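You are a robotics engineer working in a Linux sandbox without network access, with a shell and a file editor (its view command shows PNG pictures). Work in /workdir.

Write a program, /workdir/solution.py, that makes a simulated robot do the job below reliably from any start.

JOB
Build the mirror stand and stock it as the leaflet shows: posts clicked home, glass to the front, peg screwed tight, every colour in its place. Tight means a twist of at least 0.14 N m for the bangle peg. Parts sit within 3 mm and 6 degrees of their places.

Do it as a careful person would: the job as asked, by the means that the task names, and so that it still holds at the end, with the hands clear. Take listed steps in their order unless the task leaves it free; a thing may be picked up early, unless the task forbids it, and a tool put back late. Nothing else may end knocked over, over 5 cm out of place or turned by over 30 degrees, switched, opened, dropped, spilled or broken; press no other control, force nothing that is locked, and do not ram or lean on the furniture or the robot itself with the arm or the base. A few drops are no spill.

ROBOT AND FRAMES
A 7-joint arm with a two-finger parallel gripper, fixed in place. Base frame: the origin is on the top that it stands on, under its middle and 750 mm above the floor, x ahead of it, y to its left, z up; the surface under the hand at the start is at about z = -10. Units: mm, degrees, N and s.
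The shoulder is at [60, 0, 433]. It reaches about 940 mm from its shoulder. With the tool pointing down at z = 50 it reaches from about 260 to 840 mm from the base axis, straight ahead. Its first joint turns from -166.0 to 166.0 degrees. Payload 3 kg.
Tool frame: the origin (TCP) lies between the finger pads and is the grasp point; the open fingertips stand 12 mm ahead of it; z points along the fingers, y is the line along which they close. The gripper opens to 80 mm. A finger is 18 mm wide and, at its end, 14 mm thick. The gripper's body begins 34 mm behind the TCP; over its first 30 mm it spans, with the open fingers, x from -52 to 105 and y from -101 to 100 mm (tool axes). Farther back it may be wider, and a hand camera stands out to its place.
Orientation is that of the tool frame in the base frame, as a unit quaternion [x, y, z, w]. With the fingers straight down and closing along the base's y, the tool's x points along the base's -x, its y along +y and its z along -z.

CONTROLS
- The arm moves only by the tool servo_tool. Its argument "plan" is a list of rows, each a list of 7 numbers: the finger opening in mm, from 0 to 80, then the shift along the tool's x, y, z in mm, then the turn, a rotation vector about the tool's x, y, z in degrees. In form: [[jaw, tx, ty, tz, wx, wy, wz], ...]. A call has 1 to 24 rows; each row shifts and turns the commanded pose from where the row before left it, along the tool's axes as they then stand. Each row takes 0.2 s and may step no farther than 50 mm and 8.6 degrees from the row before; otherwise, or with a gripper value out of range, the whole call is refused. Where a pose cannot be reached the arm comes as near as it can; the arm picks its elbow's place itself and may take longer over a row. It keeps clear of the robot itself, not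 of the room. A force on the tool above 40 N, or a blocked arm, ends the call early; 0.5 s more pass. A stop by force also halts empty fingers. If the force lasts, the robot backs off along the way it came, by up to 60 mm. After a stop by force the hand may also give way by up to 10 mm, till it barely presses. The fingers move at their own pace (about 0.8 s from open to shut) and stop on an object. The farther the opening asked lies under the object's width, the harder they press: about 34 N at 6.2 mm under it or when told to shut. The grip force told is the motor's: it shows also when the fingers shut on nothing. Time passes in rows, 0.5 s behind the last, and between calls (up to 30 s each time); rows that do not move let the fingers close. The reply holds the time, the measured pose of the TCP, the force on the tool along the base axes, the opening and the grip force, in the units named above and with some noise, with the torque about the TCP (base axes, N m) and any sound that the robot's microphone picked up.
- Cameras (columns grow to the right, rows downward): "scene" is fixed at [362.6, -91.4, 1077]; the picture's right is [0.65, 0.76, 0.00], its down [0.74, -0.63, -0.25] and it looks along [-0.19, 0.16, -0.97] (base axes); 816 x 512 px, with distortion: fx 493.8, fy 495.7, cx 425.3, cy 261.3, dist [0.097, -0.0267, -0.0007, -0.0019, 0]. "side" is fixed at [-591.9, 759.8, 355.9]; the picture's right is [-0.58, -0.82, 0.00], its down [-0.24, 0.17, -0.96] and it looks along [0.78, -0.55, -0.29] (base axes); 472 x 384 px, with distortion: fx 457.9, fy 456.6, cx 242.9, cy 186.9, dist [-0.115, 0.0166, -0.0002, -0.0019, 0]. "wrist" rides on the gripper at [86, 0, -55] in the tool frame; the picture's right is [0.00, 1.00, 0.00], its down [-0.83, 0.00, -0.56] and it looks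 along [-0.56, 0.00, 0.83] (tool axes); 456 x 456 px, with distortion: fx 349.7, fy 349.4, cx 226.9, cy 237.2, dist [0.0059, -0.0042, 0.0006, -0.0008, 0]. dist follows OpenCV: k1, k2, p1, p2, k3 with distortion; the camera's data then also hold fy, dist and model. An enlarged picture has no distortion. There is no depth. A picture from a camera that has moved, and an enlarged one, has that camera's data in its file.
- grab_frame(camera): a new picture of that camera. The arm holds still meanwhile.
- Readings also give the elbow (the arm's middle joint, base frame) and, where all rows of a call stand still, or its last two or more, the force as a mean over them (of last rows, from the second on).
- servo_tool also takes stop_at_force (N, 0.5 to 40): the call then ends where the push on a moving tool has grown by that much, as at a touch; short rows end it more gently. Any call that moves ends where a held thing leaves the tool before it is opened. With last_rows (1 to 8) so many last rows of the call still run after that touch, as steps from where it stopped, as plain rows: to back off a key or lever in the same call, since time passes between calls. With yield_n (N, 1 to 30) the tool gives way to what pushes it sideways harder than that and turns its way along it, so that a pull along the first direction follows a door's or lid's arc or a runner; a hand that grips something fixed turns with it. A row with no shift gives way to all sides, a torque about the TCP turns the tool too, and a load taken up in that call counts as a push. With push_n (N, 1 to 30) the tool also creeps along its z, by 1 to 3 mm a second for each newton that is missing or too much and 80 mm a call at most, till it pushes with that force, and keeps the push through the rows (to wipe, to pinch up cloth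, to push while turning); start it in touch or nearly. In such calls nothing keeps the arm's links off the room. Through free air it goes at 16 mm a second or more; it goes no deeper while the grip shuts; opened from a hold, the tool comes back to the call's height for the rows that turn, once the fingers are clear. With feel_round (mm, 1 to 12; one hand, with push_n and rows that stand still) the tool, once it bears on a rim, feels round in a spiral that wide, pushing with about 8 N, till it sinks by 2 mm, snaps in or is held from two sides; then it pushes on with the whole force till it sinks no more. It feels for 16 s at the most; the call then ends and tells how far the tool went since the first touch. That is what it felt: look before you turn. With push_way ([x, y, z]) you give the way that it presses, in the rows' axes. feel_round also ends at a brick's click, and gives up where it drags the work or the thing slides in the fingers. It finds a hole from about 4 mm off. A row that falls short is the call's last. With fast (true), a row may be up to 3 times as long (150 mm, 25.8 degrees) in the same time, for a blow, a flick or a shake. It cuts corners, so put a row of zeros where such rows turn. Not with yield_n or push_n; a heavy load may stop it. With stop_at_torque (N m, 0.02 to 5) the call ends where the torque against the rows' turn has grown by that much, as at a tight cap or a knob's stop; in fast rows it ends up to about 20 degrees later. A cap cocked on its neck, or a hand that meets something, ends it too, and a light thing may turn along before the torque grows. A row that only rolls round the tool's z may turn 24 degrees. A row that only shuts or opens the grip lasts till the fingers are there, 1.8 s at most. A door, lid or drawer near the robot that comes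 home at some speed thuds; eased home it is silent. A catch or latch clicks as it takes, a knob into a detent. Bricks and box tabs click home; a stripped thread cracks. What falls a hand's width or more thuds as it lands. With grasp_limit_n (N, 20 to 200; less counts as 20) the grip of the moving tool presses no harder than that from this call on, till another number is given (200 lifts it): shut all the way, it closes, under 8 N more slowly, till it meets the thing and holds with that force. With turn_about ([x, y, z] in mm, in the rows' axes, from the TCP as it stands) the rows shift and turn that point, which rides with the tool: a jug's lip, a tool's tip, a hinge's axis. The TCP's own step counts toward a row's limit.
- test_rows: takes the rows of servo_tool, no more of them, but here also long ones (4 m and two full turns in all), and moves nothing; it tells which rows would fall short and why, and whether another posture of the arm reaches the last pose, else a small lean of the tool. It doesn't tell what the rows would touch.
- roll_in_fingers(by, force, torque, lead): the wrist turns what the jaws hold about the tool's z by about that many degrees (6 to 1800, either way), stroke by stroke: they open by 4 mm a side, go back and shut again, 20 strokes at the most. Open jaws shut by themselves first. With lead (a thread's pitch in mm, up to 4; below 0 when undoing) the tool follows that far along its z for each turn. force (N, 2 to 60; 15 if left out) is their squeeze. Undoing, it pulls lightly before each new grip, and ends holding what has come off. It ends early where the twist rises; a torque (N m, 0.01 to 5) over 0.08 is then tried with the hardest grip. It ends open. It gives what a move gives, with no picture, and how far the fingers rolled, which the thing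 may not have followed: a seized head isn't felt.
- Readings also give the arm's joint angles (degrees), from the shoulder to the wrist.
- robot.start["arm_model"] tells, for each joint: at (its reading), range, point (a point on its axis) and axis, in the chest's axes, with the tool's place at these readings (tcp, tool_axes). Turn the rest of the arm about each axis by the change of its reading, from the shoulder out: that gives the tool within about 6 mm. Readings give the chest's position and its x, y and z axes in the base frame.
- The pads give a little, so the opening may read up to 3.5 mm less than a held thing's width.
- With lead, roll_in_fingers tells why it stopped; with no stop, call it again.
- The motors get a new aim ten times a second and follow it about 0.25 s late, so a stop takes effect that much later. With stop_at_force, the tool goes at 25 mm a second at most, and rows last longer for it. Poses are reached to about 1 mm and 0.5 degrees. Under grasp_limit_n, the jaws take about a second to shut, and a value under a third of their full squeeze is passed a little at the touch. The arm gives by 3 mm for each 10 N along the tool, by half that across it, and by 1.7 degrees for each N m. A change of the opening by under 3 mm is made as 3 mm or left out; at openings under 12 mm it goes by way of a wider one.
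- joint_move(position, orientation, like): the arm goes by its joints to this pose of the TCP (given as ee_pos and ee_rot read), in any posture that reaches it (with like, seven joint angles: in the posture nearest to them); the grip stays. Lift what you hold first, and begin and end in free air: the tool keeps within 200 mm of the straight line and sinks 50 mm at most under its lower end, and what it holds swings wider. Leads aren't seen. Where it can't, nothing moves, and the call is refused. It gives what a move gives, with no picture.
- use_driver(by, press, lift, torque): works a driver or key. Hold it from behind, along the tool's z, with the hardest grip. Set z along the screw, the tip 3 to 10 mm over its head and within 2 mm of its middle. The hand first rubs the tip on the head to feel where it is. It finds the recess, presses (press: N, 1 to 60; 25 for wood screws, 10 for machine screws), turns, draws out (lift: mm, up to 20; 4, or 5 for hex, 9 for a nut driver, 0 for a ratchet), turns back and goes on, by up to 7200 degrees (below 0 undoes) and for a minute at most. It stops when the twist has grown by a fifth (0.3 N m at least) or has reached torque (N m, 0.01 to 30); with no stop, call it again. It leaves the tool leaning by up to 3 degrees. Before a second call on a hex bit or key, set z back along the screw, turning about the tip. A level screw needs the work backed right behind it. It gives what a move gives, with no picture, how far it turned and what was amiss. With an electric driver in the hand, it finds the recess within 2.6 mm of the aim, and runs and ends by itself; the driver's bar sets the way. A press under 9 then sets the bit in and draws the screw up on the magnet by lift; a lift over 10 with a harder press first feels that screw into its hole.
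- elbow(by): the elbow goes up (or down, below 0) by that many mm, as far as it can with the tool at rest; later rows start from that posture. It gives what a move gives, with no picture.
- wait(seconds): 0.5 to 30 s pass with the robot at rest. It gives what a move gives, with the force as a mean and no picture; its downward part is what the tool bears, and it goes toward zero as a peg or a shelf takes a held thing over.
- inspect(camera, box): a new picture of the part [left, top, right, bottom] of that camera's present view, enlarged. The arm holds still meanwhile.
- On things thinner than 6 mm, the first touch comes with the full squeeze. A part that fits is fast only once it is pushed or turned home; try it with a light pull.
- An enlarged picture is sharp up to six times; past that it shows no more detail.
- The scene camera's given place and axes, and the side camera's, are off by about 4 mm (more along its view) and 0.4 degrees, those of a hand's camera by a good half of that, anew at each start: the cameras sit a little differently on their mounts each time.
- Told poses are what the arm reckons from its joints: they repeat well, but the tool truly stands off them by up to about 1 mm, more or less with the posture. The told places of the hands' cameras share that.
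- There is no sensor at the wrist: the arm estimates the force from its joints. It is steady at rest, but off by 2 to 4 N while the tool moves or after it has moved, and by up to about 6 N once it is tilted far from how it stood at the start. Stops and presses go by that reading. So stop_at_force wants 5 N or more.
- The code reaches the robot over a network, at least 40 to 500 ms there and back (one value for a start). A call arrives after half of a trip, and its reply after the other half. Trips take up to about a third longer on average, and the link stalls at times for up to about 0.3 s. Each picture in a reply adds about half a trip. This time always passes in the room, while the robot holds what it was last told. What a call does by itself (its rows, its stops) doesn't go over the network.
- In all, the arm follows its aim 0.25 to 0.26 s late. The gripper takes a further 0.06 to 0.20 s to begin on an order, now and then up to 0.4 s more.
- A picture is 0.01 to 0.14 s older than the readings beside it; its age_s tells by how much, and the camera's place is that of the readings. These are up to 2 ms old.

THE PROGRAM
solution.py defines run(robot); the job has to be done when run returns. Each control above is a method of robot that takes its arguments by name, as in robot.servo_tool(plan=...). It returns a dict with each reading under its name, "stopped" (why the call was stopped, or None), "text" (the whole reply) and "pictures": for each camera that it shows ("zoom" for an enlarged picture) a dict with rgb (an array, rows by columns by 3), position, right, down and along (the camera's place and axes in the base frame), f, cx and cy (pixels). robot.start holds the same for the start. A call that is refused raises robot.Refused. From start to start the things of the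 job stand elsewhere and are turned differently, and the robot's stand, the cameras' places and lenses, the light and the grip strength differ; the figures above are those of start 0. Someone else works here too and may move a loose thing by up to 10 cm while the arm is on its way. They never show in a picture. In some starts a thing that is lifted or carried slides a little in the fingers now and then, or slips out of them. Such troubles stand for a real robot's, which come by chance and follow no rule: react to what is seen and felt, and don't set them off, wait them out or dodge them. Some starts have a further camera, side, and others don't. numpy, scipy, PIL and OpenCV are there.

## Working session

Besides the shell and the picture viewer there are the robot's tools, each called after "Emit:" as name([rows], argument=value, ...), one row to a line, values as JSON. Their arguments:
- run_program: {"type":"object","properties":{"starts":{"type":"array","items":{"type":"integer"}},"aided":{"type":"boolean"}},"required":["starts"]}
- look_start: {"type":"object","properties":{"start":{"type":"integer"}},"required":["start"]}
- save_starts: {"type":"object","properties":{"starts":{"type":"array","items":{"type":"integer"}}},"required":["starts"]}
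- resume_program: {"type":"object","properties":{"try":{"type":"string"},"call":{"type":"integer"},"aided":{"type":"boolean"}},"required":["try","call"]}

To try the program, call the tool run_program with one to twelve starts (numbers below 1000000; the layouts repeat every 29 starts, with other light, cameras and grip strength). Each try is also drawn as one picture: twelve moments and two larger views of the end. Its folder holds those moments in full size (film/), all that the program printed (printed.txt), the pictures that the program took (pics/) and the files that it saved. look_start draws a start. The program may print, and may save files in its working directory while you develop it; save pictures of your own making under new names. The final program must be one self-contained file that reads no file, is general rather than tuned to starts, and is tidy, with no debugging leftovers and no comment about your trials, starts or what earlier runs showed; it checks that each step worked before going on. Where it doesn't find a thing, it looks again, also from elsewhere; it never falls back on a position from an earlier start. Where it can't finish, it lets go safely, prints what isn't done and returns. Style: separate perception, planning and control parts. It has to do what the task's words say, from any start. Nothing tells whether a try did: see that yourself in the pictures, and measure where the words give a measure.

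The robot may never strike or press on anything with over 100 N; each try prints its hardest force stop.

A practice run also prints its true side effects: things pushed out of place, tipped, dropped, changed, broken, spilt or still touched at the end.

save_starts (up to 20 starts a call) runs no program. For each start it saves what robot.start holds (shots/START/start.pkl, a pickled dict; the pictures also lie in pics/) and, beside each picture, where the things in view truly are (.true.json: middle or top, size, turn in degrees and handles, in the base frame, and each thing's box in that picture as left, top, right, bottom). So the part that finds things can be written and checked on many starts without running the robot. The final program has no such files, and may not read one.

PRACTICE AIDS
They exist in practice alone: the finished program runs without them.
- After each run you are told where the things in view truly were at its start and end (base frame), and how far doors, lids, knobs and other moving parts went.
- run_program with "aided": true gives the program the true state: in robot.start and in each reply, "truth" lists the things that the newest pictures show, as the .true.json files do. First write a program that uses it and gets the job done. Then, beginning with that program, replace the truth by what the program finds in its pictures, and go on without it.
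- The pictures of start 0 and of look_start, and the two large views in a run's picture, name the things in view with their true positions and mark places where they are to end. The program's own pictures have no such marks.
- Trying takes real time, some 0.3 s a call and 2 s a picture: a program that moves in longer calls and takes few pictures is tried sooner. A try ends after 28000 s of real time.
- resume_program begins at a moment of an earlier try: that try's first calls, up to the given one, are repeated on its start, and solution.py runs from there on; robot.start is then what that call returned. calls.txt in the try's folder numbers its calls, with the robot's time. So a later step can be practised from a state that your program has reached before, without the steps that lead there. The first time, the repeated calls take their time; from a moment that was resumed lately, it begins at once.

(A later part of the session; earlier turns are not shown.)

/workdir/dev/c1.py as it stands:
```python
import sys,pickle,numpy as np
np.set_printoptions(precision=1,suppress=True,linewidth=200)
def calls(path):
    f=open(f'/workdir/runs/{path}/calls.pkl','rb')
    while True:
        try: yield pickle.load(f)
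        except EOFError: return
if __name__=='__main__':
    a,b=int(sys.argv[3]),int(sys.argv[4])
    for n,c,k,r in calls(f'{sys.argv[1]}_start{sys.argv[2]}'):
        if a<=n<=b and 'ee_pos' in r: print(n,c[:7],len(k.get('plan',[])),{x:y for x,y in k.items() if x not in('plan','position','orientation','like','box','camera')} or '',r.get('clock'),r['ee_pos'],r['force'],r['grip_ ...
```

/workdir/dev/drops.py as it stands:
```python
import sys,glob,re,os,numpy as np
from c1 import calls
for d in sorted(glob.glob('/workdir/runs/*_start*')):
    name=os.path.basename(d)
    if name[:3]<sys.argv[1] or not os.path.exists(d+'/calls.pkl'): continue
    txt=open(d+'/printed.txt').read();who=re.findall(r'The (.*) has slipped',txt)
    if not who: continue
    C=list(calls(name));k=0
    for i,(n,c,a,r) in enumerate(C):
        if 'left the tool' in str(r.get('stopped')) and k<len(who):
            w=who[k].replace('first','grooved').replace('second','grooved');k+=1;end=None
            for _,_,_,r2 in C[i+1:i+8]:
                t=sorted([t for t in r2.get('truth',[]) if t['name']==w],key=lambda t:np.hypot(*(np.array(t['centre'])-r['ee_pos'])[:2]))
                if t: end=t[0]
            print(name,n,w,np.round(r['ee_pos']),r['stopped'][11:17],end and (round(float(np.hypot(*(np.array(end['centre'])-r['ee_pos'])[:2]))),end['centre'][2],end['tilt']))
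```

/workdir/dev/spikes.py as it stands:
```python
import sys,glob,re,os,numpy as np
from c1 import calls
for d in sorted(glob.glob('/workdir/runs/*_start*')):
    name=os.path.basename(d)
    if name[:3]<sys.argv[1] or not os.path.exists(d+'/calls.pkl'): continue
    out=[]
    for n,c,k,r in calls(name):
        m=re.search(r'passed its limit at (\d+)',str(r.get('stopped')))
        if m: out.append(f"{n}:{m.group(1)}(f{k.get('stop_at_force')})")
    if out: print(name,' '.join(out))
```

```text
                                                                                                                                                                                                                                                                                                                                                                                                                                                                                                                                                                                                                                                                                                                                                                                                                                                                                                                                                                                                                                                                                                                                                                                                                                                                                                                                                                                                                                                                                                                                                                                                                                                                                                                                                                                                                                                                                                                                                                       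                                                                                                                                                                                                                                                                                                                                                                                                                                                                                                                                                                                                            
open: [] 1086 s

start 227: the program ran to its end; ended at 1024 s after 603 calls; force stops 0; side effects: none; picture: runs/050_start227/film.png
truly, at the start (base frame, mm): mirror middle [98.0, 457.0, 63.0], turned -53.0 degrees; top rail middle [-51.0, 347.0, 15.0], turned -53.0 degrees; bangle middle [570.0, -67.0, 9.0], turned 76.0 degrees; lipstick rack middle [366.0, -99.0, 15.0], turned -50.0 degrees; brush holder middle [254.0, -84.0, 17.0], turned -146.0 degrees; red lipstick middle [486.0, -99.0, 37.0], turned 52.0 degrees; pink lipstick middle [419.0, 26.0, 37.0], turned 31.0 degrees; orange lipstick middle [363.0, -29.0, 37.0], turned -123.0 degrees; purple lipstick middle [404.0, -48.0, 37.0], turned -50.0 degrees; teal nail polish middle [492.0, -147.0, 34.0], turned -58.0 degrees; yellow nail polish middle [469.0, -33.0, 34.0], turned -50.0 degrees; black powder brush middle [487.0, 113.0, 18.0], turned -32.0 degrees; white blusher brush middle [516.0, 12.0, 62.0], turned -50.0 degrees; grooved post middle [-18.0, 446.0, 75.0], turned -53.0 degrees; grooved post middle [18.0, 397.0, 75.0], turned -53.0 degrees; bangle peg middle [59.0, 341.0, 27.0], turned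 127.0 degrees
truly, at the end (base frame, mm): mirror middle [336.0, 250.0, 79.0], turned -51.0 degrees; top rail middle [336.0, 250.0, 148.0], turned 130.0 degrees; bangle middle [353.0, 101.0, 25.0], turned 85.0 degrees; lipstick rack middle [246.0, 217.0, 19.0], turned -51.0 degrees; brush holder middle [191.0, 305.0, 27.0], turned -51.0 degrees; red lipstick middle [215.0, 255.0, 45.0], turned 129.0 degrees; pink lipstick middle [236.0, 229.0, 45.0], turned -50.0 degrees; orange lipstick middle [257.0, 204.0, 45.0], turned -51.0 degrees; purple lipstick middle [278.0, 178.0, 45.0], turned 40.0 degrees; teal nail polish middle [296.0, 137.0, 38.0], turned -6.0 degrees; yellow nail polish middle [333.0, 166.0, 38.0], turned -39.0 degrees; black powder brush middle [207.0, 318.0, 70.0], turned 11.0 degrees; white blusher brush middle [176.0, 293.0, 70.0], turned -21.0 degrees; grooved post middle [280.0, 317.0, 79.0], turned -51.0 degrees; grooved post middle [392.0, 182.0, 79.0], turned -50.0 degrees; bangle peg middle [354.0, 102.0, 43.0], turned 110.0 degrees
                                                                                                                                                                                                                                                                                                                                                                                                                                                                                                                                                                                                                                                                                                                                                                                                                                                                                                                                                                                                                                                                                                                                                                                                                                                                                                                                                                    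                                                                                                                                                                                                                                                                                                                                                                                                                                                                                                                                                                                                                                                                                                                                                                                                                                                                                                                                                                                                                                                                                                                                                                                                               
open: [] 1057 s

start 228: the program ran to its end; ended at 1360 s after 678 calls; force stops 0; side effects: none; picture: runs/050_start228/film.png
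truly, at the start (base frame, mm): mirror middle [10.0, 492.0, 61.0], turned -46.0 degrees; top rail middle [-124.0, 365.0, 13.0], turned -46.0 degrees; bangle middle [547.0, 41.0, 7.0], turned -39.0 degrees; lipstick rack middle [297.0, -188.0, 7.0], turned 152.0 degrees; brush holder middle [461.0, -89.0, 22.0], turned -39.0 degrees; red lipstick middle [424.0, -8.0, 35.0], turned -39.0 degrees; pink lipstick middle [359.0, 67.0, 35.0], turned -55.0 degrees; orange lipstick middle [514.0, -38.0, 35.0], turned -169.0 degrees; purple lipstick middle [390.0, 21.0, 35.0], turned -39.0 degrees; teal nail polish middle [416.0, 119.0, 32.0], turned -141.0 degrees; yellow nail polish middle [456.0, 33.0, 32.0], turned 94.0 degrees; black powder brush middle [463.0, 206.0, 5.0], turned -83.0 degrees; white blusher brush middle [488.0, 102.0, 61.0], turned -39.0 degrees; grooved post middle [-104.0, 467.0, 74.0], turned -46.0 degrees; grooved post middle [-63.0, 423.0, 74.0], turned -46.0 degrees; bangle peg middle [6.0, 382.0, 19.0], turned 89.0 degrees
truly, at the end (base frame, mm): mirror middle [271.0, 290.0, 77.0], turned -47.0 degrees; top rail middle [271.0, 290.0, 147.0], turned 133.0 degrees; bangle middle [299.0, 144.0, 23.0], turned -116.0 degrees; lipstick rack middle [183.0, 253.0, 17.0], turned -47.0 degrees; brush holder middle [124.0, 336.0, 26.0], turned 133.0 degrees; red lipstick middle [150.0, 289.0, 43.0], turned 43.0 degrees; pink lipstick middle [172.0, 265.0, 43.0], turned 133.0 degrees; orange lipstick middle [195.0, 240.0, 43.0], turned -137.0 degrees; purple lipstick middle [217.0, 217.0, 43.0], turned -137.0 degrees; teal nail polish middle [238.0, 175.0, 36.0], turned -128.0 degrees; yellow nail polish middle [273.0, 208.0, 36.0], turned 32.0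 degrees; black powder brush middle [138.0, 350.0, 69.0], turned 62.0 degrees; white blusher brush middle [109.0, 323.0, 69.0], turned 133.0 degrees; grooved post middle [331.0, 226.0, 78.0], turned -47.0 degrees; grooved post middle [211.0, 354.0, 78.0], turned -46.0 degrees; bangle peg middle [298.0, 144.0, 42.0], turned -65.0 degrees
                                                                                                                                                                                                                                                                                                                                                                                                                                                                                                                                                                                                                                                                                                                                                                                                                                                                                                                                                                                                                                                                                                                                                                                                                                                                                                                                                                                                                                                                                                                                                                                                                                                                                                                                                                                                                                                                                                                                                                                                                                                                                                                                             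                                                                                                                                                                                                                                                                                                                                                                                                                                      
open: [] 1268 s

start 229: the program ran to its end; ended at 1343 s after 778 calls; force stops 0; side effects: none; picture: runs/050_start229/film.png
truly, at the start (base frame, mm): mirror middle [355.0, 356.0, 59.0], turned -79.0 degrees; top rail middle [173.0, 320.0, 11.0], turned -79.0 degrees; bangle middle [429.0, -377.0, 5.0], turned -85.0 degrees; lipstick rack middle [245.0, -298.0, 11.0], turned -85.0 degrees; brush holder middle [73.0, -212.0, 14.0], turned 152.0 degrees; red lipstick middle [316.0, -336.0, 33.0], turned 174.0 degrees; pink lipstick middle [450.0, -244.0, 33.0], turned -161.0 degrees; orange lipstick middle [211.0, -449.0, 27.0], turned -68.0 degrees; purple lipstick middle [284.0, -232.0, 33.0], turned 115.0 degrees; teal nail polish middle [400.0, -228.0, 30.0], turned 177.0 degrees; yellow nail polish middle [367.0, -302.0, 30.0], turned -85.0 degrees; black powder brush middle [331.0, -383.0, 9.0], turned 52.0 degrees; white blusher brush middle [432.0, -292.0, 59.0], turned -85.0 degrees; grooved post middle [245.0, 395.0, 71.0], turned -79.0 degrees; grooved post middle [257.0, 337.0, 71.0], turned -79.0 degrees; bangle peg middle [264.0, 282.0, 17.0], turned 66.0 degrees
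truly, at the end (base frame, mm): mirror middle [424.0, 4.0, 75.0], turned -85.0 degrees; top rail middle [424.0, 4.0, 144.0], turned 95.0 degrees; bangle middle [354.0, -128.0, 21.0], turned 99.0 degrees; lipstick rack middle [331.0, 28.0, 15.0], turned -86.0 degrees; brush holder middle [336.0, 132.0, 24.0], turned -86.0 degrees; red lipstick middle [327.0, 78.0, 41.0], turned -86.0 degrees; pink lipstick middle [330.0, 45.0, 41.0], turned 95.0 degrees; orange lipstick middle [333.0, 12.0, 41.0], turned -86.0 degrees; purple lipstick middle [335.0, -21.0, 41.0], turned 94.0 degrees; teal nail polish middle [327.0, -67.0, 34.0], turned 135.0 degrees; yellow nail polish middle [374.0, -63.0, 34.0], turned -129.0 degrees; black powder brush middle [356.0, 134.0, 67.0], turned 174.0 degrees; white blusher brush middle [316.0, 131.0, 67.0], turned -55.0 degrees; grooved post middle [417.0, 91.0, 76.0], turned -85.0 degrees; grooved post middle [431.0, -84.0, 76.0], turned -86.0 degrees; bangle peg middle [354.0, -128.0, 39.0], turned 30.0 degrees
                                                                                                                                                                                                                                                                                                                                                                                                                                                                                                                                                                                                                                                                                                                                                                                                                                                                                                                                                                                                                                                                                                                                                                                                                                                                                                                                                                                          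                                                                                                                                                                                                                                                                                                                                                                                                                                                                                                                                                                                                                                                                                                                                                                                                                                                                                                                                                                                                                                                                                                                                                                                         
open: [] 1284 s
```

```bash
cd /workdir/dev; N=6 bash ev2.sh 050 205 219 220 221 222 223 224 225 226 227 228 229 | cut -c1-170; python3 drops.py 050; python3 spikes.py 050; cat ev2.sh
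```

```text
--- 205
[110] TRUE MOVE bangle peg [250, 259, 21] [254, 260, 20] 90 tcp [268.2, 313.9, 125.7]
[394] TRUE MOVE brush holder [215, -435, 23] [228, -408, 23] 0 tcp [207.3, -436.7, 106.6]
Setback: the brush holder is not where it was
[420] TRUE MOVE black powder brush [408, -245, 12] [410, -227, 6] 85 tcp [227.8, -407.5, 65.8]
[525] TRUE SLIDE orange lipstick [1. 0.45 2.58]
[549] TRUE SLIDE purple lipstick [-0.32 0.42 2.74]
--- 219
--- 220
[437] off the path [106.2 7.9 -48.8 169.7 7.9 10.6 19.7]
[607] off the path [ 96.5 11.8 -34.2 167.3 133.8 5.4 -100.3]
--- 221
[652] TRUE SLIDE white blusher brush [-1.77 2.24 -0.61]
--- 222
[98] TRUE SLIDE grooved post [ 4.92 -0.29 -7.28]
The orange lipstick has slipped out of the hand.
Setback: the hand is empty
[568] == slide [ 273.95 -539.28 0.42] [ 16.09 -13.5 0. ]
[583] TRUE MOVE black powder brush [401, -437, 11] [418, -450, 11] 89 tcp [380.3, -533.7, 27.8]
[629] TRUE SLIDE black powder brush [ 0.12 0.24 -2.85]
--- 223
[104] TRUE MOVE bangle peg [49, 296, 19] [50, 300, 19] 90 tcp [8.3, 360.6, 124.6]
[204] == slide [ 11.73 364.19 -0.4 ] [10.5 18.19 0. ]
[214] TRUE MOVE bangle peg [50, 300, 19] [60, 318, 19] 90 tcp [-24.2, 420.3, 18.4]
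[615] off the path [ 1.5 20.5 3.5 162.1 9.9 -8.7 -125. ]
[617] off the path [ 6.5 17.6 3.2 163.1 15.8 -8.8 -117.6]
[620] off the path [ 16.8 15.7 -4.6 164.7 6.9 -8.8 -94.3]
--- 224
[231] TRUE MOVE bangle peg [291, 181, 29] [339, 223, 29] 0 tcp [289.9, 182.1, 95.4]
[233] TRUE MOVE bangle peg [339, 223, 29] [344, 227, 29] 0 tcp [290.2, 182.4, 95.4]
Setback: the bangle peg is not where it was
[289] TRUE SLIDE bangle peg [ 2.86 -0.28 0.41]
--- 225
Setback: the arm was stopped on its way
The lipstick rack has slipped out of the hand.
The brush holder has slipped out of the hand.
Setback: the hand is empty
[426] TRUE MOVE bangle [344, -442, 8] [358, -415, 8] 0 tcp [270.1, -445.7, 52.7]
[525] TRUE SLIDE orange lipstick [ 1.28 -0.07 2.6 ]
--- 226
[139] == slide [294.1 54.22 5.01] [61.08 22.23 0. ]
[150] TRUE MOVE top rail [205, 64, 19] [238, 78, 19] 0 tcp [328.7, 129.3, 23.8]
[150] TRUE MOVE bangle peg [282, -14, 31] [315, -1, 31] 0 tcp [328.7, 129.3, 23.8]
[151] TRUE MOVE top rail [238, 78, 19] [264, 89, 20] 0 tcp [355.1, 139.8, 24.4]
[151] TRUE MOVE bangle peg [315, -1, 31] [342, 10, 31] 0 tcp [355.1, 139.8, 24.4]
--- 227
--- 228
[139] TRUE SLIDE grooved post [-0.99 2.68 -1.69]
[155] TRUE SLIDE grooved post [ 1. -0.65 -2.94]
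[623] TRUE MOVE black powder brush [463, 206, 5] [464, 212, 5] 85 tcp [415.6, 205.6, 14]
--- 229
[221] TRUE SLIDE top rail [ 2.1 -1. 1.56]
[258] TRUE MOVE bangle peg [293, 416, 17] [305, 368, 17] 90 tcp [293.3, 415.9, 79.9]
[259] TRUE MOVE bangle peg [305, 368, 17] [316, 341, 17] 90 tcp [293.1, 415.9, 80.1]
Setback: the bangle peg is not where it was
The orange lipstick has slipped out of the hand.
Setback: the hand is empty
050_start222 393 orange lipstick [ 290. -606.   90.] row 2: (0, 37.0, 0)
050_start225 300 lipstick rack [ 157. -278.  132.] row 8: (33, 14.0, 7)
050_start225 376 brush holder [ 190. -434.   65.] row 2: (2, 22.0, 0)
050_start229 560 orange lipstick [ 213. -449.   80.] row 2: (0, 27.0, 0)
r=$1; shift
for s in "$@"; do echo "--- $s"; grep -h "Setback\|slipped\|Stopping\|hidden\|off the path\|TRUE MOVE\|TRUE SLIDE\|== slide\|above 40\|CRASH${G:+\|$G}" ../runs/${r}_start$s/printed.txt | grep -v "has shifted" | sed 's/  */ /g; s/\.0\([],]\)/\1/g' | cut -c1-${W:-120} | head -${N:-14}; done
```

```bash
cd /workdir/dev && cp -r parts parts_050 && p(){ sed -n "$2p" parts/$1*; echo ...; }; p 20 108,113; p 20 147,151; p 20 160,165; p 20 193,197; p 20 213,218; p 20 260,266; p 20 300,308; p 20 333,339; p 20 433,442; p 20 496,501; p 20 511,515; p 34 80,91; p 52 72,80; p 52 95,99; p 52 138,143; p 52 231,236; p 52 291,296; p 52 307,314; p 52 368,373; p 52 448,453; p 54 68,100; p 54 144,149; p 54 157,161
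```

```text
    edges = Edges.rectangle(x, y, TRAY_RIM, trim=14, step=6) + Edges.rectangle(x, y, -TRAY_FLOOR, -UP, trim=14, step=6)
    spans = [(-x, x, -y, y, -TRAY_FLOOR, 0)]
    for s in (-1, 1):
        spans += [(s * x, s * (x - 4.5), -y + 4, y - 4, 0, TRAY_RIM), (-x + 4, x - 4, s * y, s * (y - 4.5), 0, TRAY_RIM)]
    spans += [(cx - hx, cx + hx, cy - hy, cy + hy, 0, h) for cx, cy, hx, hy, h in fittings]
    spots = [(a * (x - 4), b * (y - 4), 0) for a in np.linspace(-1, 1, 7) for b in np.linspace(-1, 1, 7)]
...
    sockets = copies(Edges.rectangle(9.8, 9.8, 28 - CHAMFER, hole=True), [(x, 0) for x in SOCKETS.values()])
    shape = block_shape(68, 18, 28, 1.5, 4, sockets)
    walls = [(x - 6.7, x + 6.7) for x in (-33, 0, 33)] + [(-68, -59.3), (59.3, 68)]
    shape.boxes = Boxes.spans((-68, 68, 9.8, 18, 0, 28), (-68, 68, -18, -9.8, 0, 28), *[(*x, -18, 18, 0, 28) for x in walls])
    return shape.painted((0, 0, 24), CREAM)
...
def brush_shape(head):
    profile = [(4.4, 0), (6.55, 4), (6.55, 71.5), (7.1, 89), (head - 0.2, 111), (0.8 * head, 120.3)]
    drums = [(6.7, 0, 91), ((7 + head) / 2, 91, 102), (head - 1, 102, 117), (0.8 * head, 117, 122)]
    shape = Shape.turned(profile, drums, 2.5, soft=(1, 4)).painted((0, 0, 109), {71: OWN, 89: "gold", np.inf: "bristle"})
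    shape.spots[1::2] = np.outer(4 + np.arange(len(shape.spots) // 2) * 25 % 64, UP)
    return shape
...
def polish_shape():
    shape = Shape.turned([(10.5, 0), (13.8, 3.1), (13.9, 29), (8, 35.7), (7, 66)], [(14, 0, 33), (7.5, 33, 66)], 2.5, (1,))
    return shape.painted((0, 0, 22), {36: OWN, np.inf: "white"})


...
STOCK_TRAY = tray_shape([(*xy, 11, 11, BRUSH_STAND_HEIGHT) for xy in BRUSH_STANDS.values()])
LEAFLET = leaflet_shape()
FINGER_MARKS = finger_marks()
ROOM = Boxes.spans((-1500, 1500, -1500, 500, -100, 0), (-1500, 1500, 370, 500, 0, 1500))  # table and wall behind the board

# The robot's stand and trunk in the base frame, and its hand in the tool's frame.
...


def by_bristles(width):
    """Grasps on a brush's head, also askew."""
    askew = sum((grasps([(0, 0, 112, 4)], ALL_ROUND, (90,), width - 1, roll, 6) for roll in (-30, -15, 15, 30)), [])
    return grasps([(0, 0, 111, 0)], ALL_ROUND, (0, 60), width) + grasps([(0, 0, 111, 0)], ALL_ROUND, (90,), width, 0, 6) + askew

...
HALVES, CROSSWISE, QUARTERS, ALL_ROUND = (0, 180), (90, 270), (0, 90, 180, 270), range(0, 360, 15)
LEANS, FLAT = (0, 7, 14, 22, 30, 40, 50), (70, 90, 110, 130)

POST = Kind(post_shape(), PIN_TOP, 180, (ON_SIDE, ON_BACK, UPRIGHT), grasps([(0, 0, 122, 0)], HALVES, LEANS, 22)
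            + grasps([(0, 0, 122, 3)], CROSSWISE, LEANS, 22)
            + grasps([(0, 0, z, 8 - z / 30) for z in np.linspace(17, 133, 7)], QUARTERS, (26, 35, 50, *FLAT, 145, 154), 22, 0, 6.5),
            POST_STAND_HEIGHT)
MIRROR = Kind(mirror_shape(), 124, 360, (),
              grasps([(x, 0, z, abs(x - 15) / 10 + (z - 102) / 30) for x in (0, -15, 15, 30) for z in (102, 113)],
...
BY_HANDLE = (grasps([(0, 0, z, abs(z - 75) / 30) for z in (80, 65, 50)], ALL_ROUND, (45,), 13)
             + grasps([(0, 0, z, abs(z - 75) / 30 - 2) for z in range(45, 81, 7)], ALL_ROUND, (90,), 13)
             + grasps([(0, 0, 70, 0.2)], ALL_ROUND, (110, 130), 13)
             + [grasp for lean in (90, 110, 130)  # the handle's end lies so low that only the fingertips get at it
                for grasp in grasps([(0, 0, z, -z / 30) for z in (10, 20, 35)], ALL_ROUND, (lean,), 13, depth=lean / 10 - 2)])
POWDER_BRUSH = Kind(brush_shape(16), 123, 0, (turn(y=84.9), UPRIGHT), by_bristles(30) + BY_HANDLE, BRUSH_STAND_HEIGHT)
BLUSHER_BRUSH = Kind(brush_shape(11), 123, 0, (turn(y=87.6), UPRIGHT), by_bristles(20) + BY_HANDLE, BRUSH_STAND_HEIGHT)
...

    def floor(self, points):
        """The height of the table, tray, board or fitted block under each point."""
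        z = np.full(len(points), self.table)
        blocks = [p for p in self.parts.values() if p.placed and p.kind in (RACK, HOLDER)]
        for T, half in (*self.tops, *((raised(p.T, p.kind.height), p.kind.shape.edges.points[:, :2].max(0)) for p in blocks)):
            z[(abs(apply(inv(T), points)[:, :2]) < half).all(1)] = max(T[2, 3], self.table)
        return z

    def riders(self, T):
...
    def assembly(self):
        """The shape of the board with what is fixed on it."""
        fixed = [(p.kind.shape, SEATS[p.name].T) for p in self.parts.values() if p.placed and p.kind in (POST, RACK, HOLDER)]
        return Shape(sum((shape.edges.at(T) for shape, T in fixed), BOARD.edges),
                     sum((shape.boxes.at(T) for shape, T in fixed), BOARD.boxes))

...
    def haunts(self):
        """The room that the parts outside the stands may take up once someone has moved them."""
        loose = [p for p in self.parts.values() if p.T is not None and not p.placed and not (p.kind.stand and p.T[2, 2] > 0.9)]
        corners = [p.kind.shape.boxes.at(p.T).corners() for p in loose]
        return Boxes.spans(*(np.column_stack([c.min(0), c.max(0)]) for c in corners)).grown((100, 100, 0))
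...
def come_to_rest(finder, world, attitude, score, T):
    """A sighting checked against what bears the part: it rests level, unless a rim is under it."""
    shape, fixtures = finder.shape, world.fixtures()
    middle = shape.edges.points.mean(0)
    level = pose(yaw=yaw_of(T @ inv(attitude))) @ attitude
    level = raised(shifted(level, (apply(T, middle) - apply(level, middle)) * (1, 1, 0)), world.floor(apply(T, [middle]))[0])
    options = [(score - 0.12, T), finder.settle(finder.views_of(T) or finder.views, level, LEVEL)]
    if box_clearance(shape.boxes, level, fixtures)[0] < -2.5:
        again = finder.near(raised(level, 5), disc_grid(level_reach(shape, T) / 2, 3), np.arange(-4, 5, 2), TILTED, 3)
        options += [(score - 0.03, T) for score, T in ((score, T), again) if score]
    return max(((score * ramp(box_clearance(shape.boxes, T, fixtures)[0], -16, -4), T) for score, T in options), key=first)

...
            at, rise = shifted(tools[k], UP * heights[k, None]), UP * (seat.entry + HOVER - heights[k, None])
            ways = free_ways(at, PALM + finger_boxes(opening), own, others)
            free = ~np.isnan(ways[:, 0]) & (swept_clearance(PALM + finger_boxes(width), at, rise, others) > 0.5)
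            if free.any():
                k, at, rise, ways = k[free], at[free], rise[free], ways[free]
                q, extra = postures_through(at, (ways * BACK, rise), obstacles)
                extra += costs[k] + 3 * abs(at[:, 2, 1]) + [g.cost / 2 + world.mistrust(T) for g, T in zip(group[k], at)]
                if taking:
                    eyes = shifted(at, ways * BACK) @ CAMERA[:, 3]
...
        if len(k):
            qs = [solve_joints(end[k], seed) for end in ends]
            trial = np.max([least] + [np.where(arm_clearance(q, obstacles) > 5, posture_cost(q), np.inf) for q in qs], 0)
            better = trial < cost[k]
            best[k[better]], cost[k[better]] = qs[0][better], trial[better]
...
def resting_places(world, part, near):
    """Seats where a part can be stood upright in order to take it anew."""
    if part.kind.stand:
        taken = np.array([p.T[:3, 3] for p in world.parts.values() if p is not part and p.T is not None])
        return [Seat(T, part.kind.stand, part.kind.stand - 18) for T in world.stands(part) if norm(taken - T[:3, 3]).min() > 15]
    return free_places(world, part, [pose(yaw=a) for a in ((0,) if part.kind.round else (0, 45, 90, 135))], near)[:12]
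...
        gaps = each_gap(path)
        reached = np.cumprod((gaps > least).all(0) & (abs(np.diff(path, axis=0, prepend=q[None])).max(1) < 30))
        gap = gaps.min(0)
        found = [(lengths[k - 1] + 10 * n, path[:k + 1]) for k in (4, 6, 8, 11, 14, 18) if reached[k] and gap[k] > ROOMY]
        if n == 0 and gap[0] > ROOMY:
            found.insert(0, (0.0, path[:1]))
...
    lattice = np.zeros((len(stages), len(OUTS), len(RISES), 4, 4))
    for poses, (heading, radius, z, t) in zip(lattice, stages):
        frame = pose(*SHOULDER[:2], z, heading)
        attitude = pose(yaw=t * spin) @ blend(A, pose(yaw=-spin) @ B, t) if upright else arm_frames(start + t * (goal - start))[0, 7]
        poses[:] = [turn(*frame[:3, 1] * lean * rise) @ attitude for rise in RISES]
        poses[..., :3, 3] = apply(frame, [[(radius + out, 0, rise) for rise in RISES] for out in OUTS])
...
        joints, places = solve_joints(tools, seed), tools[:, :3] @ (*load.corners().mean(0), 1)
        near = fixed.within(places.mean(0), 480)
        gaps = np.minimum(box_clearance(hand + sagged, tools, near + STAND + TRUNK), arm_clearance(joints, near))
        remote = (apply(inv(world.board), places)[:, 1] > 45) | ~world.over_table(places) | STAND.hide(places, -1e5 * UP)
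        q[k].flat, gap[k].flat = joints, gaps
        risk[k].flat = ((places[:, 2] - world.table) / 100 * (1 + 0.5 * remote) + 3 * ramp(gaps, 28, 10) ** 2
                        + 3 * (box_clearance(hand + load, tools, haunts) < 12) + np.minimum(posture_cost(joints), 9) / 6)
    least, stage = np.full(gap.shape, 13.0), np.arange(len(q))[:, None, None]
...

    def each_gap(path):
        tools = arm_frames(np.nan_to_num(path))[:, 7]
        pairs = itertools.product((hand, load), (obstacles, STAND + TRUNK))
        return np.array([box_clearance(moving, tools, fixed) for moving, fixed in pairs] + [arm_clearance(path, obstacles)])

...
    cost += [abs(tilt - slant) / 25 + 3 * (d / distance - 1) for tilt, d, _ in options]
    blinds = world.obstacles(*ignore).grown(-1.0) + STAND + TRUNK
    for k in np.flatnonzero(np.isfinite(cost)):
        cost[k] += 5 * blinds.hide(points, cameras[k, :3, 3]).mean() + abs(q[k] - now).max() / 150 + world.mistrust(tools[k])
        cost[k] += sum(3 * ramp(norm(rotvec(inv(C) @ cameras[k])), 80, 0)
                       + 2 * ramp(angle_between(C[:3, 2], cameras[k, :3, 2]), 30, 0) for C in earlier)
...

def plan_hand(world, slide):
    """Finds a slide its station: a tray is gripped by an empty stand, all else is pushed.  Tells whether there is one."""
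    (moving, fixed), way = sort_out(world, slide.T), unit(slide.by)
    for tray, stands, width, z in ((world.parts_tray, POST_STANDS, 30, 16), (world.stock_tray, BRUSH_STANDS.values(), 22, 24)):
        if slide.T is tray:
            tools = [tray @ pose(*xy) @ g.T for xy in stands for g in grasps([(0, 0, z, 0)], QUARTERS, LEANS, width)]
            slide.station = plan_reach(world, np.array(tools), width + 12.0, slide.by, fixed)
            return slide.station is not None
    for yaws in (HALVES,) if slide.opening else (QUARTERS, ALL_ROUND):
        tools = tiptoes(slide.at - PLAY * way, slide.opening, yaw_of(pose(*way), 3) + np.array(yaws), way)
        slide.station, slide.play = plan_reach(world, tools, slide.opening, slide.by + PLAY * way, fixed), PLAY * way
        if slide.station is not None:
            return True
    return False


def plan_board_slide(world):
    """How to push the board back a little by the rack's pocket, if it is too near the robot for the hand; else None."""
    board = world.board
    if norm((board[:3, 3] - SHOULDER)[:2]) < 315 and apart(board, world.room)[0] < 5:
        for length, x in ((37, 0), (28, 0), (37, -78), (18, 0)):
            at = apply(board, (x - 5, RACK_POCKET[1] + 18, TIPTOE - POCKET_DEPTH))
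            slide = Slide(board, length * board[:3, 1], at, -x, 2 * norm(np.array(BOARD_HALF)))
            if slides_freely(world, slide) and plan_hand(world, slide):
                return slide
    return None


def tray_slides(tray, length):
    return [Slide(tray, length * pose(yaw=a)[:3, 0]) for a in range(0, 360, 20)]


...
    for length in SLIDE_LENGTHS:
        for slide in tray_slides(tray, length):
            with world.supposing(tray, slide.motion(1 - 8 / length)):
                helps = any(slides_freely(world, wish) for wish in wishes) and any(freeing_slides(world, part, gives, []))
            if helps and slides_freely(world, slide) and plan_hand(world, slide):
                return slide
...
    yaws = (0,) if kind.round and not kind.stand else range(0, 360, 60)
    rests = free_places(world, part, [pose(yaw=a) @ kind.attitudes[0] for a in yaws], part.T) if takes else []
    rests = [rest for rest in rests if norm(apply(rest.T, kind.middle) - away_from) > 190 and rest.T[2, 3] < world.table + 20]
    for rest in rests[:18]:
        cost, take, give = cheapest_pair(takes, stations(world, part, rest, related(kind, takes), False))
...
```

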